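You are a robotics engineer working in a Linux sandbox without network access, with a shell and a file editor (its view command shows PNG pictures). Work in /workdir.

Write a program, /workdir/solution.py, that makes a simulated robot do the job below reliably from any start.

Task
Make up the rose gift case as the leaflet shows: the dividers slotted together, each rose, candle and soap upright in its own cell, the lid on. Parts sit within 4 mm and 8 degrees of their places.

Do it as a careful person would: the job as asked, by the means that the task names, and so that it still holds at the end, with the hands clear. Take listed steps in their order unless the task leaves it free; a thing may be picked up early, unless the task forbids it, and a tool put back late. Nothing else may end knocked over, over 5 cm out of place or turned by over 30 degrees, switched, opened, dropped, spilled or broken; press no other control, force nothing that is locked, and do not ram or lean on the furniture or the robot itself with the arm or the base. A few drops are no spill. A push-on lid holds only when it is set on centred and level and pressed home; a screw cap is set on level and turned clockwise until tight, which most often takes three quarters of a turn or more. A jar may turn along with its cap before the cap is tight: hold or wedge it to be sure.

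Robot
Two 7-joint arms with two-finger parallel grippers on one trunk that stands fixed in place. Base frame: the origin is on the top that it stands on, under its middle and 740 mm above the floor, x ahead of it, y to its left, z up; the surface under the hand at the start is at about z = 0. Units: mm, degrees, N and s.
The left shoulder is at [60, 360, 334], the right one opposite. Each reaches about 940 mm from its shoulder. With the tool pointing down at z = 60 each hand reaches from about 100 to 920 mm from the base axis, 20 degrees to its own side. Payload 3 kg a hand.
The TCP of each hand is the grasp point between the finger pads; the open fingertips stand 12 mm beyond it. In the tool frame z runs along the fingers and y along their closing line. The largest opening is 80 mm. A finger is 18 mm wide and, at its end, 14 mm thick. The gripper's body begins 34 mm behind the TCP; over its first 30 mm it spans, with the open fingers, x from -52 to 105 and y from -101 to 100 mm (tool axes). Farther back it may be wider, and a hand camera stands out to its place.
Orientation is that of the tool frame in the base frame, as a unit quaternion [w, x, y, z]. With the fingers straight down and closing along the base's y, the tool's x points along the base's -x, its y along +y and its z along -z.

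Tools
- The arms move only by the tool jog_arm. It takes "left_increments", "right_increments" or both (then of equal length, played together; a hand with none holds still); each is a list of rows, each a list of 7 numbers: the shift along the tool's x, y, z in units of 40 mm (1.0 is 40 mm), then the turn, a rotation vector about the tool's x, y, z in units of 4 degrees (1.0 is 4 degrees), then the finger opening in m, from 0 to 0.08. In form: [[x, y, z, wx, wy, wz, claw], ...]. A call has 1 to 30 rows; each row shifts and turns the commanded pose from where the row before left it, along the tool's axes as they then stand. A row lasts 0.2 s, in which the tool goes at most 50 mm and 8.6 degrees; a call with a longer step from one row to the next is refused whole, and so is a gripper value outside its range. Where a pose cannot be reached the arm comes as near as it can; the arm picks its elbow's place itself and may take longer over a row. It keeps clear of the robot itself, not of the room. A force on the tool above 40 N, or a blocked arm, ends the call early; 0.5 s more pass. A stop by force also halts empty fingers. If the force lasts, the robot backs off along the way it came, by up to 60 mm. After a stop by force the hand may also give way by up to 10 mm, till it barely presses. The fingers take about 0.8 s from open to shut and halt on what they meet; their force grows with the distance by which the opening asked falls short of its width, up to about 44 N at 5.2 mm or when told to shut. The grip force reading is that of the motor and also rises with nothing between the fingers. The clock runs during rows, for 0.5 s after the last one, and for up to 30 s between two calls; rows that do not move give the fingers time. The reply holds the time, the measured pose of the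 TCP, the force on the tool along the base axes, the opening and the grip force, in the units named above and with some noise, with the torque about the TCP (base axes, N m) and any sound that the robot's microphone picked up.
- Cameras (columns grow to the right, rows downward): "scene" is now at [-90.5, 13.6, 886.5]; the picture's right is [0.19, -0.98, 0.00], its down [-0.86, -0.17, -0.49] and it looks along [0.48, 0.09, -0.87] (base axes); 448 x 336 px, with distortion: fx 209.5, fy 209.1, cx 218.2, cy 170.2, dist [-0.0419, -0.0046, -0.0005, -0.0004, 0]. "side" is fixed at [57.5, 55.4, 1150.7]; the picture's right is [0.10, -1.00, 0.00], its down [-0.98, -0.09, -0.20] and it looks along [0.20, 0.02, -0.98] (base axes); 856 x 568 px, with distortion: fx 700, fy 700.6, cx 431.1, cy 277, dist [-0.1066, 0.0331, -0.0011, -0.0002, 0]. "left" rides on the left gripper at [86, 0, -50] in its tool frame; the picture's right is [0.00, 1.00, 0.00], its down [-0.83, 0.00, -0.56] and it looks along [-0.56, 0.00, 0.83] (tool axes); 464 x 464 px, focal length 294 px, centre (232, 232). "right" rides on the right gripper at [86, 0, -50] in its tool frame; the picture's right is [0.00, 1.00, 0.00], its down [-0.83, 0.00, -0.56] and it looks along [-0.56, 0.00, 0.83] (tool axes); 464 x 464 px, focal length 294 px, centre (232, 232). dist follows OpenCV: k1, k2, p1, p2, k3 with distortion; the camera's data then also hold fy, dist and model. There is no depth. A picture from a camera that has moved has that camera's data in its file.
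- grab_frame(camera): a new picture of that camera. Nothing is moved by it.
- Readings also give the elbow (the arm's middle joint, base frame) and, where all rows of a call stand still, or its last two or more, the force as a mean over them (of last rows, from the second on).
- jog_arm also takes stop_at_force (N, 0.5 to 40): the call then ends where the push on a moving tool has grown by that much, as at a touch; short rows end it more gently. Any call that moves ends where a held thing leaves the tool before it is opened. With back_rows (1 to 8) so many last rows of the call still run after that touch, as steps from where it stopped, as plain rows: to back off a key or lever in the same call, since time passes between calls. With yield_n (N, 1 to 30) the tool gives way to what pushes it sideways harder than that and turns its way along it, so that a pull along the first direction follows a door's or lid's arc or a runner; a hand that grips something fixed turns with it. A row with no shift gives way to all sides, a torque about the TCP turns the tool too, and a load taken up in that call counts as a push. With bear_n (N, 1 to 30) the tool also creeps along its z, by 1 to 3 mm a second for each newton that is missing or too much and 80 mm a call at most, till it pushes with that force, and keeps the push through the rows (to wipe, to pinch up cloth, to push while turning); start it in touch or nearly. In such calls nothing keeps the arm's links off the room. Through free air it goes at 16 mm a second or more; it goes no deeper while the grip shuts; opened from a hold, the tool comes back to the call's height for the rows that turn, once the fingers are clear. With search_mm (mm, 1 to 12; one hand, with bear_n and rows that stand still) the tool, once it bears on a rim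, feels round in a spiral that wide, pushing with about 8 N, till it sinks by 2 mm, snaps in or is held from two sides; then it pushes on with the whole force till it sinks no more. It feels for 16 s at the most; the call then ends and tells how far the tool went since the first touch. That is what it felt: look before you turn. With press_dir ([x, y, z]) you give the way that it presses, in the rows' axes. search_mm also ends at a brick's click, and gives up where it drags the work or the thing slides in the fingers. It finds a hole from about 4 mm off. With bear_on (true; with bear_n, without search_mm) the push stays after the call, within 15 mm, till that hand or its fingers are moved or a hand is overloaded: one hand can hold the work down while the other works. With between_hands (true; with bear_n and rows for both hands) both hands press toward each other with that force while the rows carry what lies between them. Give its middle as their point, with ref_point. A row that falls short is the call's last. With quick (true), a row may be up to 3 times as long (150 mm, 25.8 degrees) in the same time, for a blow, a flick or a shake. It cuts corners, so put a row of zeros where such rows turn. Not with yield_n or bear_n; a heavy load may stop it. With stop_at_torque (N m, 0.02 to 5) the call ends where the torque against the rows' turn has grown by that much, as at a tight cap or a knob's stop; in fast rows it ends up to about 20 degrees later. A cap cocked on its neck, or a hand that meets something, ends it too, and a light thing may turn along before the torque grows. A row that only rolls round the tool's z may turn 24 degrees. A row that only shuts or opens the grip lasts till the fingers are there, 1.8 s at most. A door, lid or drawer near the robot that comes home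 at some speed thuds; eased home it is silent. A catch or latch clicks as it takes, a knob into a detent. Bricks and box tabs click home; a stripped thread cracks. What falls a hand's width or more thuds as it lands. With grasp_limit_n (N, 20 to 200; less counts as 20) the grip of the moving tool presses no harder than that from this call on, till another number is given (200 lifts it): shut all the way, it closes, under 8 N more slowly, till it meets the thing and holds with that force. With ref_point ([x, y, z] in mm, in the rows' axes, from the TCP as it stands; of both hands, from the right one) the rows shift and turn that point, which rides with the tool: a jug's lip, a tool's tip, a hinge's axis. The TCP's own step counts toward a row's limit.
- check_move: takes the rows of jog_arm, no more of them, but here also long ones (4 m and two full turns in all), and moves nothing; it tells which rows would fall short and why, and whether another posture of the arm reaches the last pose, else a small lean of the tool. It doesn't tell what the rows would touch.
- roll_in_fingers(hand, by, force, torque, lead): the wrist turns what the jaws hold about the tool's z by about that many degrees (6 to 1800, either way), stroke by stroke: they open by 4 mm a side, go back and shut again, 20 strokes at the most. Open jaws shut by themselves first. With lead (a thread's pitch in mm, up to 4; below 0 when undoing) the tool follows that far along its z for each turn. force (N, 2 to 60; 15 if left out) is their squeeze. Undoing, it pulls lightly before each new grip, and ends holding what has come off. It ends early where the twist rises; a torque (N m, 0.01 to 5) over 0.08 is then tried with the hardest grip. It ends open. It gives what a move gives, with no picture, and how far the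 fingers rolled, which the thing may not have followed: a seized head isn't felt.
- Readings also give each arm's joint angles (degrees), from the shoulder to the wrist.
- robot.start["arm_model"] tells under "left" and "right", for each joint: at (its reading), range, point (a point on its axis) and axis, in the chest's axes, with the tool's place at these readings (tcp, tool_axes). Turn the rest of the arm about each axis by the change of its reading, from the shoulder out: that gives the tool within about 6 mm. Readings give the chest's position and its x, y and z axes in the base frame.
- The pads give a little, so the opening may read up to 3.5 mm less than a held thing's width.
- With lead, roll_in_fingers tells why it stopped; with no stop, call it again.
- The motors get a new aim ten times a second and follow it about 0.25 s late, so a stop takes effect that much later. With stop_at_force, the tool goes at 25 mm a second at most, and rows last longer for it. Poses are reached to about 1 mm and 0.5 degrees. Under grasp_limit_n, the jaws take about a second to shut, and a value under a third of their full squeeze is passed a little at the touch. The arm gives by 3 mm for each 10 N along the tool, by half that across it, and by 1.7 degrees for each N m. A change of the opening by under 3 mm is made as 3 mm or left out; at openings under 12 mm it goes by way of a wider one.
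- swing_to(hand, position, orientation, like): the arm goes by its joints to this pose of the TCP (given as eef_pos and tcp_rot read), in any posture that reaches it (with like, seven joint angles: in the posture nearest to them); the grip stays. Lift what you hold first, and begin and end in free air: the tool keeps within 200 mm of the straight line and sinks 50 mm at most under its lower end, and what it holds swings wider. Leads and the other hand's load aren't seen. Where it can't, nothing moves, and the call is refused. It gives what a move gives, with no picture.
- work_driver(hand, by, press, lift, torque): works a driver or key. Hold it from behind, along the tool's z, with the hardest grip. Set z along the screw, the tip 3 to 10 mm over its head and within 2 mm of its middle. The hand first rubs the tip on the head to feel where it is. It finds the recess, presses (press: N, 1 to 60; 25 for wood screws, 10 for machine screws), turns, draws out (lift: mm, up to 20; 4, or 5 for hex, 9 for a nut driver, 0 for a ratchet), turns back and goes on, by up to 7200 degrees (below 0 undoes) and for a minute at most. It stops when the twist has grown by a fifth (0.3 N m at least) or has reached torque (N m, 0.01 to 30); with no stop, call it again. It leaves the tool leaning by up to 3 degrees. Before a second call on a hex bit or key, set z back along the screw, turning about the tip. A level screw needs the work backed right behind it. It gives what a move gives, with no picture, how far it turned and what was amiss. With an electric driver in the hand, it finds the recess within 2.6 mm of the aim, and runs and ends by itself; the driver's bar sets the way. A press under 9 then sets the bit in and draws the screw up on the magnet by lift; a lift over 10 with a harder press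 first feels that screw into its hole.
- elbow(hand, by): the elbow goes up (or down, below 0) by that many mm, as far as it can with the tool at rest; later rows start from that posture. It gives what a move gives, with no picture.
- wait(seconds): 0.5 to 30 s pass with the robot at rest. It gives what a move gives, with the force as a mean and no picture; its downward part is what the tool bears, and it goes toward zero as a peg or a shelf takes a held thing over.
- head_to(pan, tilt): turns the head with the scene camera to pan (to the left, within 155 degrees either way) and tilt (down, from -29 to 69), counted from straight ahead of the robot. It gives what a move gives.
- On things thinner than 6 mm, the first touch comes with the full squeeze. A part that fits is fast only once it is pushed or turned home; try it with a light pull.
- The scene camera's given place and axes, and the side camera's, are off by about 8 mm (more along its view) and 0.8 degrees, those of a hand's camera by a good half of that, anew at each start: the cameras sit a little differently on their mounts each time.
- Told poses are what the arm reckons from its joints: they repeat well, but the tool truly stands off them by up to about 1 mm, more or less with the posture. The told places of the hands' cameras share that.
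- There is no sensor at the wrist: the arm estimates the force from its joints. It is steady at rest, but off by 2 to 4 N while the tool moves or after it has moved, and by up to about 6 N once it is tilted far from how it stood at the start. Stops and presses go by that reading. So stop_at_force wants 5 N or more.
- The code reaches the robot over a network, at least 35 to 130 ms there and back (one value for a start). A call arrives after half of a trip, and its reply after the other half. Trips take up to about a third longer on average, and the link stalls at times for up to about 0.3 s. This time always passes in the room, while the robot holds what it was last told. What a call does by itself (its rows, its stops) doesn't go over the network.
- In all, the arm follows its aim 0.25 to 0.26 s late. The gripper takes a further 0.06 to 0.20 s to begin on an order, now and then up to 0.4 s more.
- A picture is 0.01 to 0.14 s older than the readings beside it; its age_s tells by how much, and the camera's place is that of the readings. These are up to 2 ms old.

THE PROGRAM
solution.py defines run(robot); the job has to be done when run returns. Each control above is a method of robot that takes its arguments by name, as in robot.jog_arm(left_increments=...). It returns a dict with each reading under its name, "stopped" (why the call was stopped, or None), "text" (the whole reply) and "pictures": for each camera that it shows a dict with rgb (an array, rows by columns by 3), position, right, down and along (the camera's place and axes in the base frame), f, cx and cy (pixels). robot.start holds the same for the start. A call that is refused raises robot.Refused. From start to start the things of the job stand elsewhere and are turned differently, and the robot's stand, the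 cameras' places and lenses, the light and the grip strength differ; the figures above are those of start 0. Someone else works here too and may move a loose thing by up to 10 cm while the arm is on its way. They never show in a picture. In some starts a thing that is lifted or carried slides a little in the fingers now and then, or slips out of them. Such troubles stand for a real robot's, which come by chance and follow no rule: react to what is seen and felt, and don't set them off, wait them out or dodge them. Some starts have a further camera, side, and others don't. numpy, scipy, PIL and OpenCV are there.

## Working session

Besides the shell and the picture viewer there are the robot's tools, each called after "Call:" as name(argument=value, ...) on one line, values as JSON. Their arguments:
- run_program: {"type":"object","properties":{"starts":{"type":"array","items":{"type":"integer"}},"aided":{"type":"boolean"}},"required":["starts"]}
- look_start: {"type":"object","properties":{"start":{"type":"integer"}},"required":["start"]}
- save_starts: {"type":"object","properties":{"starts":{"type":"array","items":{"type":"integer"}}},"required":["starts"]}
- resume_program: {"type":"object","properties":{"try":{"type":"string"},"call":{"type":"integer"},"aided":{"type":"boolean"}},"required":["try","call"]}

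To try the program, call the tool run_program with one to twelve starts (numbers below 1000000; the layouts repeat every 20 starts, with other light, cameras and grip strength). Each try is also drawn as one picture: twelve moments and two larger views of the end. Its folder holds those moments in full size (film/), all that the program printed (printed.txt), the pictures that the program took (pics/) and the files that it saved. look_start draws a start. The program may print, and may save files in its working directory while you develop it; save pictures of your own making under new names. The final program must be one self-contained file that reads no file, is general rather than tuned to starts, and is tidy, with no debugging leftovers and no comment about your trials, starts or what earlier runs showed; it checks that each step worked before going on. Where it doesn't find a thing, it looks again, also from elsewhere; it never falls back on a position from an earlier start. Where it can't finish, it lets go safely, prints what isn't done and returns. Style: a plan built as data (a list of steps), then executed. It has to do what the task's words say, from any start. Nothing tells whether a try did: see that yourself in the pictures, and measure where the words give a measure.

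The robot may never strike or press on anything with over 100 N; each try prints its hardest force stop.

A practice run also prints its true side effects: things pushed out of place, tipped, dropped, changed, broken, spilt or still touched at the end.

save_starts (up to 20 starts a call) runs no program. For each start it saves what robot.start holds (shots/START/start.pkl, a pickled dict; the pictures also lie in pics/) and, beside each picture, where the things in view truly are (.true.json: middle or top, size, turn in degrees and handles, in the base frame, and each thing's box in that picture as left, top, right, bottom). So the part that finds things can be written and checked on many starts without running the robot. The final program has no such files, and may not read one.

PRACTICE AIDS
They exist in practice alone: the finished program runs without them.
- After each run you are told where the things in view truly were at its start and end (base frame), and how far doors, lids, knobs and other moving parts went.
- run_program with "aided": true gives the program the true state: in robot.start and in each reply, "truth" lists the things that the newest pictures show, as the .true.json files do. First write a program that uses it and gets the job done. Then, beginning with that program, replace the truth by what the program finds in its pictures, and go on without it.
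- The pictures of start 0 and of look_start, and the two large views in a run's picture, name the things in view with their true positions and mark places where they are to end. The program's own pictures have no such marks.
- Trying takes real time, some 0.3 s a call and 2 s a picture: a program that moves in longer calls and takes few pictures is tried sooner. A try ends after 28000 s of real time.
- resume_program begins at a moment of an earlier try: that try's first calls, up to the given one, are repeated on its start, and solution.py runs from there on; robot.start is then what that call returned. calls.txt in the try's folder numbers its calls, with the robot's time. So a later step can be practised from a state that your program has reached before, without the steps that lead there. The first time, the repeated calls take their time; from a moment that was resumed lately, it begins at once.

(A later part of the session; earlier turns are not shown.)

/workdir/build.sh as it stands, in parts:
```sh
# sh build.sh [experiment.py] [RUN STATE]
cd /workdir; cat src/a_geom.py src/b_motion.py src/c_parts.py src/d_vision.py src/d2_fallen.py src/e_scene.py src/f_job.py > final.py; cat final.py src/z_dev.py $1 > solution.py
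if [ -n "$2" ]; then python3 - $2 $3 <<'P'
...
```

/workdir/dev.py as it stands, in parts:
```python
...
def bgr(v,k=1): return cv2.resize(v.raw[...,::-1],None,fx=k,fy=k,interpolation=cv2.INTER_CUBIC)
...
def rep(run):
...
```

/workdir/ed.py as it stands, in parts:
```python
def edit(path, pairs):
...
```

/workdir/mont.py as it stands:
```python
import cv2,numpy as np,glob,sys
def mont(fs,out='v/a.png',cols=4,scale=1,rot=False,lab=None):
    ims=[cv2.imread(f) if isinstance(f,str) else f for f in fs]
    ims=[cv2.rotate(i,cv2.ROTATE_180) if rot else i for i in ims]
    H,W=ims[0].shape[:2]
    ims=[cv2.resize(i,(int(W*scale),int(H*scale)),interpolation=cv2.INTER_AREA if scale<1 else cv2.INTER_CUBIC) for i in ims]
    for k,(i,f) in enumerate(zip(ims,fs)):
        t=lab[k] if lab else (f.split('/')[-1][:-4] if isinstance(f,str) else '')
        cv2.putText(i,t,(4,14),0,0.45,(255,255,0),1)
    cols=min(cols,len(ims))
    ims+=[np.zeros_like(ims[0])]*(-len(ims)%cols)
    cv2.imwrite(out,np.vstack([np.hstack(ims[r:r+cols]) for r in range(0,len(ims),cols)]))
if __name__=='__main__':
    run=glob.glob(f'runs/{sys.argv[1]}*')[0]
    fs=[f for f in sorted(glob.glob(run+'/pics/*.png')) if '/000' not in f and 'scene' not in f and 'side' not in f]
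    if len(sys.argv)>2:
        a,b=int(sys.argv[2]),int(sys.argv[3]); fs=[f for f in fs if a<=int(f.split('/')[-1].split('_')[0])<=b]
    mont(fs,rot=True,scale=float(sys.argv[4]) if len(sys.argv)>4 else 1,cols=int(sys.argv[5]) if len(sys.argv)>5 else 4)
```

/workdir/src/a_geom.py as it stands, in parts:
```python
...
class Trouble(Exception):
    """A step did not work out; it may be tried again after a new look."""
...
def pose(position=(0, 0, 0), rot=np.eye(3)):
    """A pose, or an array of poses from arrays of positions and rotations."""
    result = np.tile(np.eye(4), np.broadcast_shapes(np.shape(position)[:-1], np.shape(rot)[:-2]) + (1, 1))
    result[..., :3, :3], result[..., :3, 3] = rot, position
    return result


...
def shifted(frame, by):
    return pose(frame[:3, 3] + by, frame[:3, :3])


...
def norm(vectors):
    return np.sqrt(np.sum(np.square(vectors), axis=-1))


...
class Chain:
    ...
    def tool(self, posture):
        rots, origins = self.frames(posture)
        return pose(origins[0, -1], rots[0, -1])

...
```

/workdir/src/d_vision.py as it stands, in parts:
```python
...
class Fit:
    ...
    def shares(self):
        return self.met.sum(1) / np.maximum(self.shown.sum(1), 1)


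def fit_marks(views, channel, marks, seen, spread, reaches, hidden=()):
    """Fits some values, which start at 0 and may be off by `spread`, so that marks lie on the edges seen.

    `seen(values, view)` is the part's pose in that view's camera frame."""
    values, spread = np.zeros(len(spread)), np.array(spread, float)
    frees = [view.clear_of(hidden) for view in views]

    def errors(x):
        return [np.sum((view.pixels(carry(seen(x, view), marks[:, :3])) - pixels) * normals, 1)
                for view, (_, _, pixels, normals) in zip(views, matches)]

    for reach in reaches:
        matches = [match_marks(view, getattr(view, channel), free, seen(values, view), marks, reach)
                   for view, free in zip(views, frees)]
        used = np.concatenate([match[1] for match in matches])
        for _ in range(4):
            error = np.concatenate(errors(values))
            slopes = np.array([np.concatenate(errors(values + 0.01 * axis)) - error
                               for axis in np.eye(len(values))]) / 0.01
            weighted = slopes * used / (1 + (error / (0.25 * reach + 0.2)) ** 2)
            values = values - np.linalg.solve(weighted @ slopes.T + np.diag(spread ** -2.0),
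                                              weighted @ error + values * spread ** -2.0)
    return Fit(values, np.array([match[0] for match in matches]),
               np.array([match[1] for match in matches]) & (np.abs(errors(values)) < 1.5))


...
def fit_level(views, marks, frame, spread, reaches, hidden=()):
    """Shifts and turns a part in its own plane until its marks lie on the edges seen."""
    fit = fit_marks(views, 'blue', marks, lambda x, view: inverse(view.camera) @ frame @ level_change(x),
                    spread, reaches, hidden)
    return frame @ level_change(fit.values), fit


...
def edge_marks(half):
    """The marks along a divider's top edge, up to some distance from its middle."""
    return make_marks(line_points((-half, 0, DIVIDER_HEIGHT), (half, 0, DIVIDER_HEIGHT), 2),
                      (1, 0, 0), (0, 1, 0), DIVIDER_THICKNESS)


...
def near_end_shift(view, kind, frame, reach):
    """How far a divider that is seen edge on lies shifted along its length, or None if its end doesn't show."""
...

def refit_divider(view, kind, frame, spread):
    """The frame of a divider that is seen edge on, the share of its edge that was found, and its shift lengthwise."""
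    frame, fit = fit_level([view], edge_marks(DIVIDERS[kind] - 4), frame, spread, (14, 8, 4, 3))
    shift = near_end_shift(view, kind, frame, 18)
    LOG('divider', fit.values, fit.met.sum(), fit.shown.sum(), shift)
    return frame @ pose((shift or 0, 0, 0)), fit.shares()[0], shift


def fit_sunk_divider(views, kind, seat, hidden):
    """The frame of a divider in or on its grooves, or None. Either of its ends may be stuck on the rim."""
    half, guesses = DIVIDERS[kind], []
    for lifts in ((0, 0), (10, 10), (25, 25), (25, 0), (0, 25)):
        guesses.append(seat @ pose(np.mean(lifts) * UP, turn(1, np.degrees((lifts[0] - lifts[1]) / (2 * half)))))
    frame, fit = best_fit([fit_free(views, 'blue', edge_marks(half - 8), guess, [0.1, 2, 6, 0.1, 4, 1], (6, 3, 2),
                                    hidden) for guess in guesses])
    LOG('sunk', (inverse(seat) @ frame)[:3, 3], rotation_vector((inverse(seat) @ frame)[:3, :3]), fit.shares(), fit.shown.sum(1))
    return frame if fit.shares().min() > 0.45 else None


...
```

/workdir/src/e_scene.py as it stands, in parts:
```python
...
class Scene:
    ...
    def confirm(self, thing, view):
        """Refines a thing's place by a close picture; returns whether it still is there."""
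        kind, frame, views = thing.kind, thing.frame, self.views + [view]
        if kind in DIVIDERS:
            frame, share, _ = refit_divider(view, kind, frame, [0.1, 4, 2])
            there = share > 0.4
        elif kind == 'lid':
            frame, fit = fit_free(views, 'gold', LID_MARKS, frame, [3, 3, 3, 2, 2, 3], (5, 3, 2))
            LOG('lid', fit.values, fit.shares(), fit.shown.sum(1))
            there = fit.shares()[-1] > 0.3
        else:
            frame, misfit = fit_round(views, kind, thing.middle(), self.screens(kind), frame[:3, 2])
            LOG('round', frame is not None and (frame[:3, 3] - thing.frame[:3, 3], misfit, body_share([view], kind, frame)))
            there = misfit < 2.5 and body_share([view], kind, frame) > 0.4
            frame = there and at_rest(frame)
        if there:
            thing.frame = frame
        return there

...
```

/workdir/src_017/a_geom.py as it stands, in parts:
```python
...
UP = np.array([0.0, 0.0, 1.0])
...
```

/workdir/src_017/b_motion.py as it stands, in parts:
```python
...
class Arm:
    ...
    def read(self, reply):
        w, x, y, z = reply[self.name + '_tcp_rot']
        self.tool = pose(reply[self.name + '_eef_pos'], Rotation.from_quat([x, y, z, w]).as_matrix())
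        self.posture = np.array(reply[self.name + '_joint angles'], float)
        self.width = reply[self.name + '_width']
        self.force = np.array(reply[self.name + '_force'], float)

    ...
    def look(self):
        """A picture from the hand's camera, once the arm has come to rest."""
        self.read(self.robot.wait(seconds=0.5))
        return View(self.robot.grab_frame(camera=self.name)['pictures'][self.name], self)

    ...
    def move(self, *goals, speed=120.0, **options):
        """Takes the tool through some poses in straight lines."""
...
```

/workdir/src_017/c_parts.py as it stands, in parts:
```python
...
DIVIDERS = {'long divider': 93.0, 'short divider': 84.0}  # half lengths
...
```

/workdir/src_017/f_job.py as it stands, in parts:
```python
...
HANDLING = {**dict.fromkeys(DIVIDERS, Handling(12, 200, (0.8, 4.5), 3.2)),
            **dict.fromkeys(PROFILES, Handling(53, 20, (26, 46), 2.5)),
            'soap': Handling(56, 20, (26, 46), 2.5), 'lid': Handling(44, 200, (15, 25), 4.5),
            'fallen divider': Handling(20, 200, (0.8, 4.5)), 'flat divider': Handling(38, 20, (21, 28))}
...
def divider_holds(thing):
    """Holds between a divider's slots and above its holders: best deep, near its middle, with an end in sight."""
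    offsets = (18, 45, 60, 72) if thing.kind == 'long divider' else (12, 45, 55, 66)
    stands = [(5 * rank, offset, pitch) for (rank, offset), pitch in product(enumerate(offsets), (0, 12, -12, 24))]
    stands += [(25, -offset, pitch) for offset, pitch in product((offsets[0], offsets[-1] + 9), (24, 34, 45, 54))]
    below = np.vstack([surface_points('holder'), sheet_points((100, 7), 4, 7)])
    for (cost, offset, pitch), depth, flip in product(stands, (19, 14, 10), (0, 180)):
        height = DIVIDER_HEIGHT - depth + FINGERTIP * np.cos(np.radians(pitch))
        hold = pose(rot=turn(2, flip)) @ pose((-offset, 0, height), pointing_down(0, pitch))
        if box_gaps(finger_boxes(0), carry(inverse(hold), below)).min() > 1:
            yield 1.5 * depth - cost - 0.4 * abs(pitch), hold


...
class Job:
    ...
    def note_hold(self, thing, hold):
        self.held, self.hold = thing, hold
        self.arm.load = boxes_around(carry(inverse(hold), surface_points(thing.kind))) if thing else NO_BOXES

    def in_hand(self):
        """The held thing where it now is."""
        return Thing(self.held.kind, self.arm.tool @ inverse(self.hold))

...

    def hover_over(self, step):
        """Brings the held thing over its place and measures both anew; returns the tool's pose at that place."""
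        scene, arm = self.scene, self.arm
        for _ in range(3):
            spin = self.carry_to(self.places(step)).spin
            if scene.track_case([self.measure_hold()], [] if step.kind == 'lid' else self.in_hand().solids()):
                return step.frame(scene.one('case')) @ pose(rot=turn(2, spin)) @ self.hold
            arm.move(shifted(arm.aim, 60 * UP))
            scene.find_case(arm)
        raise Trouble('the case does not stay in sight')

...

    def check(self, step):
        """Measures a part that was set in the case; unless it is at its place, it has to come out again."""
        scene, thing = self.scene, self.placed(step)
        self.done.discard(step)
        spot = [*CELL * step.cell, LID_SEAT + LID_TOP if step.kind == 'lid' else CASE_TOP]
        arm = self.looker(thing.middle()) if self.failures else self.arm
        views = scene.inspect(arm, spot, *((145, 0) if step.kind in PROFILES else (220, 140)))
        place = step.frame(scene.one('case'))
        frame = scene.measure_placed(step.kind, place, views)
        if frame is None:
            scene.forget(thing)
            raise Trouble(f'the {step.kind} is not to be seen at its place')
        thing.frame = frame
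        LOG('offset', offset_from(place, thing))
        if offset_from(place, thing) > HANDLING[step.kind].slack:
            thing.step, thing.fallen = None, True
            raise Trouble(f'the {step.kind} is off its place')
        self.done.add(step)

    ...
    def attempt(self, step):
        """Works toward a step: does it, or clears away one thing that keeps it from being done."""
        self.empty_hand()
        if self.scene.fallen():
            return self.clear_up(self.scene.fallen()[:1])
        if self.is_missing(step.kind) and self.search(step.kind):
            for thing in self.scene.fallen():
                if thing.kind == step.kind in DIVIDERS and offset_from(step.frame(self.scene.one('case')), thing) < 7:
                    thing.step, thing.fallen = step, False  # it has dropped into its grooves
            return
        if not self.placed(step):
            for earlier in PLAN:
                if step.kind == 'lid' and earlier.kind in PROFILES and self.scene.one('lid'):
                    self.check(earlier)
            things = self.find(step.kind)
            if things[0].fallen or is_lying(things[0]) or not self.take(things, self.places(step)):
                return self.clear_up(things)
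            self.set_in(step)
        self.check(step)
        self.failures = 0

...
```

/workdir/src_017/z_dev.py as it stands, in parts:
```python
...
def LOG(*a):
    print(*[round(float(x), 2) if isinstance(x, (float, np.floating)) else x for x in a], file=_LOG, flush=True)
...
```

```bash
cd /workdir && grep -n -E "divider \[|TROUBLE|^hold|lowered|=====" runs/017_start8/log.txt | cut -c1-170 | head -90; echo; grep -n -E "divider \[|TROUBLE|^hold|lowered|=====" runs/017_start11/log.txt | cut -c1-170 | head -90
```

```text
61:TROUBLE the case is not to be seen
121:TROUBLE the case is not to be seen
177:===== long divider at (0, 0.5)
186:hold right long divider [258.7 201.6  21. ] [-18.   0.  24.] 180.0 180.0 [ 37.2  31.8  32.  119.4 -28.1  36.3 -14.5]
190:divider [-0.  -0.3 -0.1] 64 64 -1.3
200:divider [-0.  -0.4 -0. ] 21 34 1.1
207:lowered [-0.8  0.8  1.6] [-0.1  0.1 -0.3]
218:===== long divider at (0, -0.5)
226:hold right long divider [220.  192.6  21. ] [-18.   0.  24.] 180.0 180.0 [ 45.5  27.4  26.4 124.3 -22.2  32.8 -14.6]
230:divider [ 0.   0.1 -0.1] 65 65 -0.9
240:divider [-0.  -1.6 -1.2] 13 32 0.7
247:lowered [ 0.2 -1.9  2.6] [ 0.2 -0.2  8.7]
258:===== short divider at (0.5, 0)
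266:hold left short divider [ 250.  -330.5   21. ] [66.  -0.  23.7] 168.0 -0.0 [ 66.9  32.9   5.7 114.5   2.2  21.4 -21.1]
272:divider [ 0.   1.8 -0.3] 63 63 0.1
283:divider [0. 0. 0.] 0 0 None
286:divider [0. 0. 0.] 0 20 None
289:divider [0. 0. 0.] 0 4 None
292:divider [0. 0. 0.] 0 9 None
295:TROUBLE the short divider does not sit well in the fingers
296:===== short divider at (0.5, 0)
318:TROUBLE neither hand can get at the short divider
319:===== short divider at (0.5, 0)
333:TROUBLE neither hand can get at the short divider
334:===== short divider at (0.5, 0)
344:hold left short divider [515.4 524.6  13. ] [45. -0. 24.] 180.0 -0.0 [-25.2  15.    0.2 143.5  -0.2  21.5 -71.1]
348:divider [-0.   1.5  0.1] 81 81 None
358:divider [-0.   1.3  0.1] 3 3 -0.7
365:lowered [1.1 1.8 0.1] [ 0.5 -0.7  0.9]
376:===== short divider at (-0.5, 0)
385:hold left short divider [ 208.6 -327.5   21. ] [75.   0.  25.9] 146.0 180.0 [  51.8   33.8   20.2  131.9  -10.4  -15.5 -194.5]
390:divider [-0.  -1.1 -0.1] 65 65 -1.7
409:===== short divider at (-0.5, 0)
417:hold left short divider [463.5 550.7  13. ] [12. -0. 24.] 180.0 -0.0 [-28.4  11.5   2.1 149.5  -1.3  19.  -26.7]
421:divider [-0.   1.2  0.2] 81 81 -1.7
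431:divider [ 0.   1.6 -0.2] 19 19 0.5
438:lowered [ 0.9  0.1 -0.6] [-0.2  0.6  0.1]
449:===== candle at (1, 0)
458:hold left candle [ 310.  -330.2   28. ] [ 0.  0. 39.] 180.0 105.0 [ 57.   50.   17.6  78.8 -16.6  53.8   3.5]
477:lowered [ 1.6  0.6 -0.2] [-0.3  0.1 -0.3]
485:===== candle at (-1, 0)
498:hold left candle [ 313.5 -188.5   23.8] [ 0.8 -9.4 31.2] 125.0 94.96 [ 50.1  26.   13.7 129.7   3.2   9.7 -26.5]
518:===== candle at (-1, 0)
531:hold right candle [337.2 124.9  28. ] [ 0.  0. 39.] 180.0 -120.0 [ 62.2  22.2  -1.9 125.6   1.4  32.2  -0.7]
555:lowered [-0.2  0.1  1.3] [0.2 0.7 0.2]
563:===== soap at (0, 1)
571:hold right soap [ 455.4 -331.6   28. ] [ 0.  0. 39.] 180.0 -165.0 [  4.3   2.8  -0.2 156.9   0.   20.3 -10.9]
593:lowered [0.9 0.5 1. ] [-0.5 -0.2  0.2]
601:===== soap at (0, -1)
609:hold right soap [ 456.1 -253.9   28. ] [ 0.  0. 39.] 180.0 -165.0 [ 16.8   4.5  -1.7 154.4   0.4  21.1  -0.3]
628:lowered [0.2 0.3 1.4] [-0.2 -0.8  0. ]
636:===== white rose at (0, 0)
650:hold right white rose [ 484.3 -421.1   28. ] [ 0.  0. 39.] 180.0 105.0 [ -3.3   6.7  -4.6 151.    1.4  22.3  65.8]
669:lowered [ 0.1 -0.2  1. ] [-0.1 -0.6  0. ]
677:TROUBLE the white rose is off its place
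679:===== white rose at (0, 0)
682:hold left white rose [369.7 -72.9  25.5] [ 0.  0. 39.] 180.0 -91.28 [ 55.1  19.3  -0.6 131.1   0.4  29.6 -35.9]
704:===== white rose at (0, 0)
712:hold left white rose [ 315.5 -249.7   28. ] [ 0.  0. 39.] 180.0 45.0 [ 57.2  36.6  11.  101.4  -9.6  43.  -61.8]
732:lowered [1.8 0.9 0.6] [-0.9  0.5  0.1]
740:===== red rose at (1, 1)
751:hold left red rose [ 386.7 -311.8   28. ] [ 0.  0. 39.] 180.0 120.0 [64.2 51.  -0.1 74.2  0.1 54.7  4. ]
774:lowered [2.8 0.6 1.4] [-0.3 -0.5  0.6]
782:===== red rose at (1, -1)
792:hold right red rose [ 381.7 -433.9   28. ] [ 0.  0. 39.] 180.0 150.0 [ 96.5  22.7 -95.6 164.6  53.9  28.4 -19.9]
812:lowered [0.6 0.1 1.8] [-0.1  0.2  0.3]
820:TROUBLE the red rose is off its place
822:===== red rose at (1, -1)
825:hold left red rose [309.3 -19.2  25.5] [ 0.  0. 39.] 180.0 -106.37 [ 52.8  10.1   3.6 146.4  -1.6  23.5 -47.2]
834:TROUBLE the fingers met something on their way to the red rose
836:===== red rose at (1, -1)
852:===== red rose at (1, -1)
855:hold right red rose [308.3 -18.1  26.1] [-2.7  0.3 38.2] 171.34 45.38 [  54.1    6.4   -0.   152.1    0.    21.5 -171. ]
875:===== red rose at (1, -1)
885:hold right red rose [343.5 125.2  28. ] [ 0.  0. 39.] 180.0 180.0 [ 60.8  22.7  -1.1 124.9   0.8  32.4  59.2]
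904:lowered [0.7 0.4 1.4] [ 0.   0.1 -0.4]
912:===== red rose at (-1, 1)
920:hold right red rose [ 291.9 -448.9   28. ] [ 0.  0. 39.] 180.0 -75.0 [  35.9   11.6  -65.1  153.8 -152.8  -23.6   21. ]
950:lowered [0.  0.8 3.5] [-0.2 -0.6 -0.2]
958:===== red rose at (-1, -1)
971:hold right red rose [ 399.8 -189.5   20.6] [ 0.  0. 28.] 120.0 92.02 [105.4  21.4 -66.4 154.8  42.4  24.8  88.1]
993:===== red rose at (-1, -1)
1001:hold right red rose [ 415.4 -401.1   28. ] [ 0.  0. 39.] 180.0 45.0 [ 93.2  36.1 -86.1 158.1  65.8  40.1  83.5]
1024:lowered [0.  1.2 1.7] [-0.1 -0.4  0.7]
1032:TROUBLE the red rose is off its place
1034:===== red rose at (-1, -1)
1037:hold right red rose [427.5 -15.6  25.5] [ 0.  0. 39.] 180.0 -31.31 [ 74.1  18.5 -28.9 136.2  18.6  28.7  59.9]
1054:===== red rose at (-1, -1)
1063:hold right red rose [364.5 124.2  28. ] [ 0.  0. 39.] 180.0 -120.0 [ 56.   23.9   1.8 122.7  -1.3  33.4  -1.3]
1082:lowered [ 0.5 -0.8  1.9] [ 0.4 -0.5  0.1]

40:===== long divider at (0, 0.5)
50:hold left long divider [238.4 331.3  21. ] [-81.    0.   23.1] 126.0 -0.0 [ 64.8   8.6   0.2 160.9 -33.5  62.6  -7.1]
58:divider [-0.  -0.6 -1.5] 89 90 0.5
74:===== long divider at (0, 0.5)
85:hold left lid [392.7 378.1   7.3] [ 0.   0.  71.5] 180.0 45.0 [ 61.9 -41.3 -79.5 163.5 -63.5  46.   -4.2]
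105:===== long divider at (0, 0.5)
114:hold left long divider [339.5 651.4  13. ] [18.  -0.  23.7] 168.0 -0.0 [-14.7  10.3 -29.5 151.7 -11.5  26.2 -47. ]
118:divider [-0.   1.8  0.1] 50 51 -0.5
130:divider [ 0.   0.8 -0.6] 23 34 0.5
137:lowered [-0.7  0.2  2.2] [-0.1 -0.2  0.6]
148:===== long divider at (0, -0.5)
157:hold left long divider [199.2 342.9  21. ] [81.   0.  20.5] 135.0 180.0 [-14.    1.7 -30.6 166.8  27.3  55.7   6.5]
161:divider [-0.   0.   0.1] 77 77 -1.7
178:===== long divider at (0, -0.5)
186:hold left long divider [315.9 623.8  13. ] [18.  -0.  23.7] 168.0 -0.0 [-34.7   5.  -11.4 157.7 -23.2  24.9 -40. ]
190:divider [-0.   2.1  0.1] 51 52 -0.1
203:divider [ 0.  -0.4  0.6] 19 34 0.1
208:lowered [-1.1 -2.1 -1.3] [ 0.2 -1.1 12.2]
214:lowered [ 0.3 -0.5  1.8] [-0.1  1.   9.4]
225:TROUBLE the long divider is off its place
226:===== long divider at (0, -0.5)
229:hold right long divider [371.5  23.9  31.3] [-36.   0.  22.] 180.0 180.0 [ 46.   14.2   2.9 138.2 -15.1  32.3 -48.8]
249:===== long divider at (0, -0.5)
257:hold right long divider [ 513.1 -475.1   13. ] [18. -0. 24.] 180.0 -0.0 [-12.7  13.   -1.  146.9   0.7  20.1   9.3]
261:divider [ 0.  -0.4  0.1] 55 55 -1.7
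273:divider [-0.   2.5  0.2] 16 29 None
276:divider [-0.   2.3  0.2] 15 26 None
279:divider [-0.   2.3  0.2] 14 25 None
282:divider [ 0.  -0.6  0.2] 6 23 0.9
289:lowered [-0.6  0.5  0.5] [ 0.   0.6 -0.2]
300:===== short divider at (0.5, 0)
308:hold left short divider [ 252.7 -287.5   21. ] [55.  -0.  23.7] 168.0 -0.0 [ 65.6  29.2   5.9 121.4   2.8  18.2 -21.1]
314:divider [ 0.   0.9 -1.5] 45 45 0.9
323:divider [0. 0. 0.] 0 0 0.1
330:lowered [ 1.2 -1.2  1.2] [0.1 0.3 4.4]
341:TROUBLE the short divider is off its place
342:===== short divider at (0.5, 0)
345:hold left short divider [339.3  41.9  31.2] [-60.   0.  22.] 179.91 180.0 [  30.6   13.     8.8  143.7   11.5   28.2 -130.4]
362:===== short divider at (0.5, 0)
375:hold left short divider [ 214.3 -285.5   21. ] [66.  -0.  23.7] 168.0 -0.0 [ 69.6  26.6   5.  126.3   4.4  15.8 -21. ]
380:divider [-0.   2.9  0.2] 37 37 -1.5
391:divider [0. 0. 0.] 0 0 0.9
398:lowered [ 1.3 -0.3  0.7] [0.9 0.3 3.3]
409:TROUBLE the short divider is off its place
410:===== short divider at (0.5, 0)
413:hold right short divider [340.1  40.8  31.7] [72.  0. 22.] 179.92 -0.0 [ 58.    8.7   0.9 144.8   9.3  33.4  30.7]
436:===== short divider at (0.5, 0)
446:hold left short divider [438.6 576.2  13. ] [55.  -0.  23.7] 168.0 -0.0 [ -28.3   21.7    0.2  128.8   -2.8   41.5 -186.3]
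450:divider [-0.   1.2  0.2] 44 44 -2.1
459:divider [0. 0. 0.] 0 0 2.7
466:lowered [ 1.4 -3.3 -1.4] [-0.9  0.7 28.7]
472:lowered [ 1.1 -0.7  0.8] [ 1.1  0.3 30.1]
478:lowered [ 1.7 -2.  -0.8] [-1.1  0.4 28.9]
479:TROUBLE the short divider does not go in
481:===== short divider at (0.5, 0)
497:hold left short divider [413.  598.8  13. ] [-12.   0.  24.] 180.0 180.0 [-34.9   9.3   0.3 153.2  -0.1  17.5 -16.1]
501:divider [ 0.  -2.3  0.1] 55 55 -1.7
512:divider [-0.  -1.3 -0.4] 13 20 -0.5
516:lowered [ 0.4 -0.3  1.2] [ 0.2 -0.1  0.3]
527:===== short divider at (-0.5, 0)
536:hold right short divider [ 467.4 -475.5   13. ] [-12.   0.  19.] 180.0 180.0 [ -16.9   12.4    0.7  149.4   -0.5   18.2 -171.3]
541:divider [-0. -0.  0.] 52 52 None
553:divider [-0.   0.3  0.1] 17 21 -1.1
558:lowered [-1.3  0.7  0.7] [0.5 0.1 1.2]
569:===== candle at (1, 0)
577:hold left candle [ 295.5 -184.8   28. ] [ 0.  0. 39.] 180.0 120.0 [ 63.   26.7   3.7 118.   -2.8  35.4   8.5]
598:lowered [0.6 0.  0.3] [1.  0.2 0.9]
606:===== candle at (-1, 0)
615:hold left candle [ 317.1 -302.3   28. ] [ 0.  0. 39.] 180.0 105.0 [ 53.8  45.7  18.7  86.9 -17.3  50.3   3.3]
634:lowered [ 0.4 -0.2  0.9] [-0.5 -0.   0.6]
642:===== soap at (0, 1)
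652:hold right soap [ 457.4 -206.9   28. ] [ 0.  0. 39.] 180.0 180.0 [ 16.    6.4   4.8 151.5  -1.4  22.1  22.1]
672:lowered [-0.1  0.6  0.2] [ 0.5 -0.   0.7]
680:===== soap at (0, -1)
694:hold right soap [ 502.1 -282.9   27. ] [ 0.   0.  40.5] 170.0 180.0 [  7.2  14.7   1.3 135.6   5.   41.9   4.6]
706:TROUBLE the right arm stopped in row 4 (right hand): the held thing left the tool; the commanded pose is now the measured one
708:===== soap at (0, -1)
714:===== soap at (0, -1)
728:hold right soap [ 535.8 -295.6   20. ] [ 0.  0. 39.] 180.0 120.0 [  5.8  14.    1.8 141.4  -1.   24.6  68.5]
751:lowered [-1.4  0.3  0.1] [ 0.7  0.2 -0.1]
759:===== white rose at (0, 0)
774:hold right white rose [ 458.5 -363.2   28. ] [ 0.  0. 39.] 180.0 120.0 [  0.6   3.   -1.  156.5   0.2  20.4  59.5]
793:lowered [-0.7  1.1  0.1] [-1.1  0.1  0.3]
801:===== red rose at (1, 1)
809:hold left red rose [ 385.6 -363.8   28. ] [ 0.  0. 39.] 180.0 120.0 [ 60.8  65.   10.2  49.3 -10.1  66.3   9.2]
832:lowered [ 0.2 -1.5  0.3] [ 0.2 -0.  -0.7]
840:===== red rose at (1, -1)
848:hold left red rose [ 407.5 -264.1   28. ] [ 0.  0. 39.] 180.0 120.0 [56.3 44.7  5.7 86.  -5.2 49.5  3.8]
870:lowered [ 1.  -1.5  1.1] [-0.9  0.2  0.4]
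878:===== red rose at (-1, 1)
```

```bash
cd /workdir && python3 t9.py 017_start8 017_start10 017_start11 017_start12 2>&1 | cut -c1-220; grep -h -E "^offset" runs/017_start*/log.txt | awk '{printf "%s ",$2}'
```

```text
017_start8 {'left': array([-0.9,  0.9,  9.6, -0.3, -0.1,  0.4]), 'right': array([ 3. ,  3.6, -5.5, -0. , -0.3,  0.1])}
122 l candle     hold err [-1.5 -0. ] 1 1 case err [0.2 1.2] end err [-1.6 -1.2] vs released [-1.1  0.3]
135 r candle     hold err [-1.1 -0.9] 0 0 case err [-0.6 -0.7] end err [-0.4  0.4] vs released [-0.5 -0.7]
140 r soap       hold err [-0.2 -0.5] -1 0 case err [-0.2 -0.3] end err [ 0.9 -0.5] vs released [ 0.1 -1. ]
145 r soap       hold err [-0.1 -0.7] 0 0 case err [-0.2 -0.6] end err [-0.2 -0.2] vs released [-0.9 -0.4]
152 r white rose hold err [ 1.7 -0.4] 1 1 case err [-0.3 -0.3] end err [ 2.8 -1.5] vs released [ 2.  -1.4]
158 l white rose hold err [0.6 0.1] 1 1 case err [-0.7  0.6] end err [ 2.2 -0.6] vs released [0.4 0.3]
163 l red rose   hold err [ 0.5 -0.2] 1 1 case err [0.3 0.7] end err [-0.7 -0.2] vs released [0.2 0.3]
168 r red rose   hold err [ 2.3 -0.1] 1 1 case err [ 0.3 -0.6] end err [2.  0.4] vs released [ 2.4 -0.1]
180 r red rose   hold err [-0.3 -0.7] 1 0 case err [-0.7 -0.6] end err [0.9 0.1] vs released [ 0.4 -0.4]
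185 r red rose   hold err [-0.1 -0.2] 1 0 case err [-0.5 -0.6] end err [ 1.1 -0.9] vs released [ 0.  -1.1]
196 r red rose   hold err [ 1.3 -0.6] 1 1 case err [-1.1 -1.1] end err [ 2.9 -0.5] vs released [ 1.4 -1.3]
202 r red rose   hold err [-0.  -1.2] 1 1 case err [-0.6 -0.7] end err [ 0.7 -1.2] vs released [ 0.1 -1.2]
208 r red rose   hold err [-1.2  0.3] 0 0 case err [ 0.1 -0. ] end err [-1.5  0.6] vs released [-2.2  0.4]
017_start10 {'left': array([ 1.1,  1.4, -1.2,  0.1,  0.1,  0.6]), 'right': array([-1.5, -2.3, -6.9,  0. , -0.3, -0.1])}
45 l candle     hold err [ 0.7 -0.7] 1 4 case err [0.5 0.6] end err [-0.2 -3.2] vs released [ 0.3 -2.3]
51 r candle     hold err [-0.8 -0.4] 0 0 case err [-0.1 -0.5] end err [0.  1.5] vs released [ 0.  -0.2]
62 l candle     hold err [0.3 0.4] 0 0 case err [-0.2 -0.4] end err [-0.2  0.3] vs released [-0.4  0. ]
67 r soap       hold err [-0.3 -0.1] -1 0 case err [ 0.1 -1.3] end err [-0.7  0.6] vs released [-0.6 -0.5]
72 r soap       hold err [-0.9  0.2] -1 0 case err [-0.4 -1.1] end err [-0.1  1.5] vs released [-0.5  0.2]
79 l white rose hold err [ 0.1 -0.6] 0 0 case err [-0.6  0.7] end err [ 0.7 -0.7] vs released [-0.3 -0.6]
84 r red rose   hold err [-1.5  0.4] 1 0 case err [-0.3 -0.7] end err [-1.3  1.4] vs released [-1.6  0.5]
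94 l red rose   hold err [-0.9 -0. ] 2 1 case err [-0.8  0.8] end err [ 0.8 -0.1] vs released [-0.   0.4]
99 r red rose   hold err [-0.  0.] 1 0 case err [-0.2 -1.4] end err [-0.1  1.2] vs released [ 0.3 -0.2]
104 l red rose   hold err [0.1 0.1] 1 1 case err [-0.7  0.4] end err [ 1.3 -0.7] vs released [0.7 0.4]
017_start11 {'left': array([-3.3,  4.2,  8.2, -0.1,  0.2,  1. ]), 'right': array([ 4.8,  1.7, -2.6, -0.1,  0.3, -0.2])}
84 l candle     hold err [ 0.3 -0.8] 0 0 case err [0.2 1.4] end err [ 0.  -0.7] vs released [-0.3 -0.3]
89 l candle     hold err [-0.6 -0.6] -1 0 case err [-1.6 -0.9] end err [1.  0.4] vs released [-0.4 -0.1]
94 r soap       hold err [-0.6 -0.3] -1 0 case err [-0.6 -0.9] end err [-0.3  0.5] vs released [-0.7  0.2]
108 r soap       hold err [ 0.2 -0.1] -1 0 case err [-1.5 -0.3] end err [0.8 0.3] vs released [-0.2  0.6]
115 r white rose hold err [-0.5 -0.2] 4 0 case err [-0.8  1.2] end err [ 0.9 -0.4] vs released [-0.9  1.2]
120 l red rose   hold err [0.1 0.3] 2 1 case err [0.3 2.4] end err [-0.2 -1.6] vs released [0.1 0.7]
125 l red rose   hold err [ 0.  -0.7] 1 0 case err [-0.5  2.4] end err [ 0. -3.] vs released [-0.3  0.4]
130 l red rose   hold err [ 0.5 -0.2] 0 0 case err [-0.6 -2. ] end err [1.5 1.9] vs released [ 0.2 -0.4]
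135 l red rose   hold err [ 0.9 -0.8] 1 0 case err [-2.4  0.4] end err [ 2.3 -1.4] vs released [ 0.  -1.1]
149 l red rose   hold err [-0.4 -1. ] 1 0 case err [-1.1 -1.6] end err [1.1 0.7] vs released [-0.5 -1. ]
017_start12 {'left': array([-3.5,  0.1, -0.7,  0.3, -0.2, -0.3]), 'right': array([-0.1,  1.7,  8.2, -0.3,  0.3,  0.1])}
62 l candle     hold err [ 0.1 -0.2] -1 0 case err [-0.5 -0.2] end err [0.6 0.6] vs released [0.2 0.4]
67 l candle     hold err [-0.1 -0.2] 0 0 case err [-0.1  0.1] end err [ 0.8 -0.5] vs released [-0.  -0.3]
72 r soap       hold err [-1.2  0. ] -1 0 case err [-1.5 -0.3] end err [0.7 0.6] vs released [-0.8 -0.1]
77 r soap       hold err [-1.4  0.4] -1 1 case err [-1.5  0.1] end err [0.9 0.8] vs released [-0.4  1.1]
82 r white rose hold err [0.4 0.3] 2 2 case err [-1.6 -0.1] end err [0.8 0.6] vs released [0.1 1. ]
87 l red rose   hold err [ 1.  -0.6] 1 0 case err [-0.4  0.1] end err [2.  0.5] vs released [1.3 0.6]
92 l red rose   hold err [0.5 0.5] 1 2 case err [-0.2 -0.3] end err [-0.1  1.3] vs released [0.2 1.4]
97 l red rose   hold err [1.2 0.2] 1 1 case err [0.5 0.4] end err [1.5 0.1] vs released [1.7 0.6]
102 r red rose   hold err [1.  0.3] 1 1 case err [-1.4  0.3] end err [2.6 0.1] vs released [1.1 1. ]
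108 r red rose   hold err [-1.3  0.1] 1 0 case err [-1.8  0.2] end err [ 0.4 -0.4] vs released [-1.1  0.1]
1.1 1.81 0.9 0.62 2.56 1.44 0.4 2.0 2.43 0.4 1.79 0.57 1.26 1.26 1.44 0.57 0.8 1.44 0.4 0.89 0.57 1.13 1.2 1.25 0.8 26.73 0.47 25.63 25.81 0.96 0.74 1.2 0.4 0.8 0.89 0.8 0.57 1.79 2.33 1.2 1.2 0.4 0.4 0.4 0.89 0.89 2.0 2.56 2.15 1.2 0.57 0.4 0.57 0.89 0.89 2.0 2.15 1.2 1.05 1.02 1.8 0.53 0.49 0.0 1.2 0.57 0.8 0.57 1.44 0.4 1.44 3.44 1.26 0.0 0.89 0.57 0.89 0.4 1.7 0.57 1.26 1.26 0.98 2.43 0.55 0.74 0.84 1.65 0.89 1.13 0.89 3.3 2.0 0.57 3.22 1.2 2.04 3.12 2.53 2.04 1.65 0.57 1.13 0.8 2.33 0.57 1.2 2.04 2.04 1.64 
```

```bash
cd /workdir && cat > e.py <<'E'
exec(open('ed.py').read())
edit('src/f_job.py',[(("        for _ in range(4):\n            frame, _, shift = refit_divider","    def hover_over"),'''        for lift in (28, 28, 0):
            shift = near_end_shift(view, kind, self.in_hand().frame, 18)
            LOG('shift', shift)
            if shift is not None and (abs(shift) < 4 or abs(self.hold[0, 3]) < 30):
                self.note_hold(self.held, pose((-shift, 0, 0)) @ self.hold)
                return view
            if lift:
                arm.move(shifted(arm.aim, lift * UP))
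                view = arm.look()
        if shift is None:
            return view
        raise Trouble(f'the {kind} does not sit well in the fingers')

'''),
("stands = [(5 * rank, offset, pitch)","stands = [(8 * rank, offset, pitch)"),
("stands += [(25, -offset, pitch)","stands += [(32, -offset, pitch)"),
("    def check(self, step):","    def check(self, step, leeway=0.0):"),
("> HANDLING[step.kind].slack:","> HANDLING[step.kind].slack + leeway:"),
("self.check(earlier)","self.check(earlier, leeway=0.7)"),
])
edit('src/d_vision.py',[(("def refit_divider(","def fit_sunk_divider"),'''def refit_divider(view, kind, frame):
    """The frame of a standing divider that is seen edge on, and the share of its edge that was found."""
    frame, fit = fit_level([view], edge_marks(DIVIDERS[kind] - 4), frame, [0.1, 4, 2], (14, 8, 4, 3))
    shift = near_end_shift(view, kind, frame, 18)
    LOG('divider', fit.values, fit.met.sum(), fit.shown.sum(), shift)
    return frame @ pose((shift or 0, 0, 0)), fit.shares()[0]


''')])
edit('src/e_scene.py',[("frame, share, _ = refit_divider(view, kind, frame, [0.1, 4, 2])","frame, share = refit_divider(view, kind, frame)")])
E
python3 e.py; grep -n -B14 -A6 "fingers met" runs/017_start12/log.txt | cut -c1-250;  grep -n -B10 -A3 "fingers met" runs/017_start8/log.txt | cut -c1-250
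```

```text
145-  ## 155 swing r 205.4 [ 311.5 -324.   237.8] [ 71 -80 -62 164 -54  95  51] 0 F [-1.7  0.2  0.8] w 11.9  
146-  pic 30 attempt/find/look_around/pair_over
147-found [('short divider', 269.0, -331.0, 21.0, 0), ('short divider', 229.0, -331.0, 21.0, 0), ('red rose', 337.0, -395.0, 28.0, 0), ('red rose', 402.0, -409.0, 28.0, 0), ('red rose', 404.0, -253.0, 28.0, 12), ('red rose', 405.0, -332.0, 26.0, 12),
148-choose 171 [('r', 37), ('r', 53), ('r', 24), ('l', 90), ('l', 94), ('l', 88)]
149-hold left short divider [ 269.4 -330.5   21. ] [55. -0. 24.] 180.0 -0.0 [ 68.7  38.9   3.4  99.1  -3.1  42.1 -16.2]
150-  ## 158 swing r 216.6 [ 399.9 -470.1  560.5] [ 46 -48 -36 115 -26 105  32] 0 F [-0.9  1.3 -0.4] w 11.9  
151-  ## 159 jog_a l 219.0 [399.5 469.7 559.6] [-13 -33  -4 117  -2  96   4] 2 F [ 1.8  0.4 -0.9] w 12.2  
152-  ## 160 swing l 222.2 [498.3 -97.1 265.3] [ 44  18   3 104  -3  58 -10] 0 F [-0.2  2.4  0.4] w 12.2  
153-  ## 161 swing l 223.6 [ 269.2 -274.4   92.3] [ 68  39   5  99  -4  42 -15] 0 F [ 0.3  1.3 -0.2] w 12.2  
154-  pic 31 attempt/take
155-divider [ 0.  -0.6  0.2] 58 58 0.1
156-  ## 165 jog_a l 226.7 [ 269.1 -276.9   71.3] [ 68  41   5  98  -5  41 -15] 2 F [ 0.5  1.4 -0.4] w 12.2  
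157-  ## 166 jog_a l 228.1 [ 269.5 -276.1   60.3] [ 68  43   5  98  -5  40 -15] 8 F [ 1.   1.4 -1.3] w 12.2 stopped in row 4 (left hand): the force on the tool changed by as much as was asked; the commanded pose now lies on the row's line, as far alo
158-  ## 167 jog_a l 229.3 [ 269.9 -275.6   91.3] [ 67  39   5  99  -5  42 -15] 3 F [-0.6  1.8 -0.7] w 12.2  
159:TROUBLE the fingers met something on their way to the short divider
160-  ## 168 jog_a l 230.7 [ 270.2 -275.5  130.9] [ 66  35   6  99  -4  46 -15] 4 F [-0.5  1.6  0. ] w 12.2  
161-===== short divider at (0.5, 0)
162-  state 4 call 168 
163-  ## 169 swing l 232.3 [ 445.  -208.9  425.3] [ 62  12  -3  96 -22  55   6] 0 F [ 0.2  1.5 -0.4] w 12.2  
164-  ## 170 swing l 234.2 [ 246.1 -300.4  218.9] [69 28  5 98  3 49 55] 0 F [1.5 0.  0.8] w 12.2  
165-  pic 32 <lambda>/look_for_divider/pair_over
824-choose 12 [('r', 15), ('r', 13), ('r', 13), ('l', 65), ('l', 62), ('l', 67)]
825-hold left red rose [309.3 -19.2  25.5] [ 0.  0. 39.] 180.0 -106.37 [ 52.8  10.1   3.6 146.4  -1.6  23.5 -47.2]
826-  ## 871 swing r 1159.0 [ 418.2 -454.6  545.9] [ -9 -31  -4 117  -1  95   4] 0 F [ 2.1  0.7 -0.7] w 53.1  
827-  ## 872 swing r 1159.8 [ 399.7 -470.2  560. ] [-13 -33  -3 117  -2  96   4] 0 F [ 0.4  0.9 -0.5] w 53.1  
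828-  ## 873 jog_a l 1160.8 [400.3 470.4 560.2] [-13 -33  -3 117  -2  96   4] 2 F [1.8 1.  1. ] w 52.7  
829-  ## 874 swing l 1163.2 [397.1  24.3 170.4] [ 38   3   7 142  -2  35 -39] 0 F [1.  0.4 0.3] w 52.7  
830-  ## 875 swing l 1164.3 [309.1 -19.3 104.7] [ 53  10   3 146  -1  23 -47] 0 F [ 1.7  0.8 -0.2] w 52.7  
831-  ## 877 jog_a l 1165.3 [309.4 -18.9  83.4] [ 53  14   3 146  -2  20 -47] 2 F [1.9 0.1 0.2] w 52.7  
832-  ## 878 jog_a l 1167.6 [309.4 -18.6  51.3] [ 53  19   3 145  -3  16 -46] 8 F [1.5 0.5 0.5] w 52.7 stopped in row 8 (left hand): the force on the tool changed by as much as was asked; the commanded pose now lies on the row's line, as far along as
833-  ## 879 jog_a l 1169.0 [309.5 -19.  105. ] [ 52  10   4 146  -2  23 -47] 4 F [2.3 0.4 0.3] w 52.7  
834:TROUBLE the fingers met something on their way to the red rose
835-  ## 880 jog_a l 1170.1 [308.8 -19.4 129.5] [ 52   6   5 146  -2  28 -47] 3 F [ 1.9 -0.2  1.2] w 52.7  
836-===== red rose at (1, -1)
837-  state 19 call 880 
```

```bash
cd /workdir && cat > e.py <<'E'
exec(open('dev.py').read())
A=rep('017_start12')
for k in (30,31,32,33):
    v=A[k];print(k,v.tag,v.tool[:3,3],[(t['name'][:6],t['centre']) for t in v.truth if norm(np.array(t['centre'][:2])-(270,-300))<160])
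mont([bgr(A[k]) for k in (30,31,32)],cols=3)
E
python3 e.py; sed -n 165,200p runs/017_start12/log.txt | cut -c1-200; grep -n "166" runs/017_start12/calls.txt | head
```

```text
30 attempt/find/look_around/pair_over [ 311.4 -324.2  237.9] [('short ', [230.0, -330.0, 21.0]), ('short ', [270.0, -330.0, 21.0]), ('votive', [330.0, -252.0, 28.0]), ('votive', [330.0, -330.0, 28.0]), ('rose b', [337.0, -394.0, 29.0]), ('rose b', [403.0, -252.0, 29.0]), ('rose b', [403.0, -330.0, 29.0]), ('gift c', [360.0, -330.0, 9.0])]
31 attempt/take [ 269.5 -274.1   92.3] [('short ', [230.0, -330.0, 21.0]), ('short ', [270.0, -330.0, 21.0]), ('votive', [307.0, -284.0, 28.0]), ('votive', [330.0, -330.0, 28.0]), ('rose b', [337.0, -394.0, 29.0]), ('rose b', [403.0, -252.0, 29.0]), ('rose b', [403.0, -330.0, 29.0]), ('gift c', [360.0, -330.0, 9.0])]
32 <lambda>/look_for_divider/pair_over [ 246.6 -300.5  218.7] [('short ', [230.0, -330.0, 21.0]), ('short ', [270.0, -330.0, 21.0]), ('votive', [307.0, -284.0, 28.0]), ('votive', [330.0, -330.0, 28.0]), ('rose b', [337.0, -394.0, 29.0]), ('rose b', [403.0, -252.0, 29.0]), ('rose b', [403.0, -330.0, 29.0]), ('gift c', [360.0, -330.0, 9.0])]
33 <lambda>/look_for_divider/pair_over [ 302.9 -345.4  220. ] [('short ', [230.0, -330.0, 21.0]), ('short ', [270.0, -330.0, 21.0]), ('votive', [307.0, -284.0, 28.0]), ('votive', [330.0, -330.0, 28.0]), ('rose b', [337.0, -394.0, 29.0]), ('rose b', [403.0, -252.0, 29.0]), ('rose b', [403.0, -330.0, 29.0]), ('gift c', [360.0, -330.0, 9.0])]
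  pic 32 <lambda>/look_for_divider/pair_over
  ## 173 swing l 238.5 [ 361.6 -280.   347.4] [ 58  24   5  85  11  64 -34] 0 F [-0.6 -0.8 -1.9] w 12.2  
  ## 174 swing l 242.0 [ 302.9 -345.4  219.7] [  66   41    7   75   -1   62 -151] 0 F [ 0.7  0.  -0.2] w 12.2  
  pic 33 <lambda>/look_for_divider/pair_over
  ## 177 swing l 247.3 [ 331.1 -315.9  212.9] [ 58  49  10  62   7  81 -16] 0 F [ 0.5  1.9 -0.3] w 12.2  
  pic 34 <lambda>/look_for_divider/pair_over
  ## 180 swing l 251.8 [ 214.  -252.1  223.6] [ 70  15   6 124   5  19  79] 0 F [-1.5  0.1 -1. ] w 12.2  
  pic 35 <lambda>/look_for_divider/pair_over
fallen? short divider 0.75 [ 269.4 -330.2   19. ] 0.04
  ## 183 swing l 263.4 [ 213.5 -251.6  315. ] [ 69   6   6 121   4  32  80] 0 F [-0.2  0.  -2.8] w 12.2  
  ## 184 swing l 266.1 [ 228.9 -327.1  419.4] [68 18  8 87  7 60 -4] 0 F [ 0.7  0.4 -2.2] w 12.2  
  ## 185 swing l 269.1 [ 287.7 -343.4  242.1] [ 63  48  12  58  -2  82 -95] 0 F [ 0.5  1.  -0.5] w 12.2  
  ## 186 swing l 270.1 [ 288.5 -344.1  152.6] [ 63  53  13  63  -3  73 -95] 0 F [-0.7  1.7 -1.6] w 12.2  
  pic 36 <lambda>/look_for_divider/pair_over
  ## 189 swing l 274.1 [ 281.6 -272.3  168. ] [ 56  28  14 112  12  26 -21] 0 F [ 2.   0.3 -0.8] w 12.2  
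  pic 37 <lambda>/look_for_divider/pair_over
fallen! short divider 0.74 [ 270.3 -329.6   21.4] 1.58 -0.02
===== short divider at (0.5, 0)
  state 5 call 191 
  ## 192 swing l 290.2 [ 378.1 -314.4  208.9] [44 60 24 49 15 87 74] 0 F [ 0.2 -1.4 -1.7] w 12.2  
  pic 38 attempt/find/look_around/pair_over
  ## 195 swing l 293.5 [ 269.6 -314.2  238.6] [61 31 12 90  4 56 84] 0 F [ 0.4  1.3 -0.5] w 12.2  
  pic 39 attempt/find/look_around/pair_over
found [('short divider', 270.0, -329.0, 21.0, 0), ('short divider', 230.0, -329.0, 21.0, 0), ('red rose', 403.0, -408.0, 28.0, 0), ('red rose', 337.0, -394.0, 28.0, 0), ('soap', 501.0, -357.0, 28.0, 0
choose 142 [('r', 16), ('r', 14), ('r', 10), ('l', 75), ('l', 86), ('l', 74)]
hold left short divider [ 270.  -329.5   21. ] [12. -0. 19.] 180.0 -0.0 [ 71.3  45.8   1.7  87.2  -1.7  47.  -16.1]
  ## 198 jog_a l 304.4 [ 269.4 -314.3  238.4] [61 31 12 90  4 56 84] 2 F [ 0.5  1.2 -0.5] w 12.2  
  ## 199 swing l 307.6 [ 270.3 -317.3   87.3] [ 70  46   3  87  -3  47 -15] 0 F [-0.2  2.4 -0.6] w 12.2  
  pic 40 attempt/take
divider [ 0.  -0.   0.1] 70 70 -0.7
  ## 203 jog_a l 309.9 [ 269.7 -318.2   66. ] [ 70  48   3  86  -4  46 -15] 2 F [0.  2.9 0.2] w 12.2  
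  ## 204 jog_a l 312.1 [ 269.4 -318.6   26.7] [ 70  53   3  84  -4  43 -15] 8 F [1.5 2.5 0.6] w 12.2  
  ## 205 jog_a l 313.3 [ 269.6 -318.5   26.8] [ 70  53   4  85  -4  42 -15] 2 F [2.2 2.3 0.5] w 2.4  
gripped 2.4
  ## 206 jog_a l 314.3 [ 269.4 -318.6   38.7] [ 70  51   4  86  -4  43 -15] 2 F [ 1.3  2.1 -1.8] w 2.4  
  ## 207 jog_a l 315.7 [ 269.8 -318.5   88.8] [ 69  46   4  87  -4  47 -15] 4 F [ 0.2  2.7 -1.4] w 2.4  
124:124 166.4 s swing_to
125:125 166.5 s check_move
166:166 228.1 s jog_arm
```

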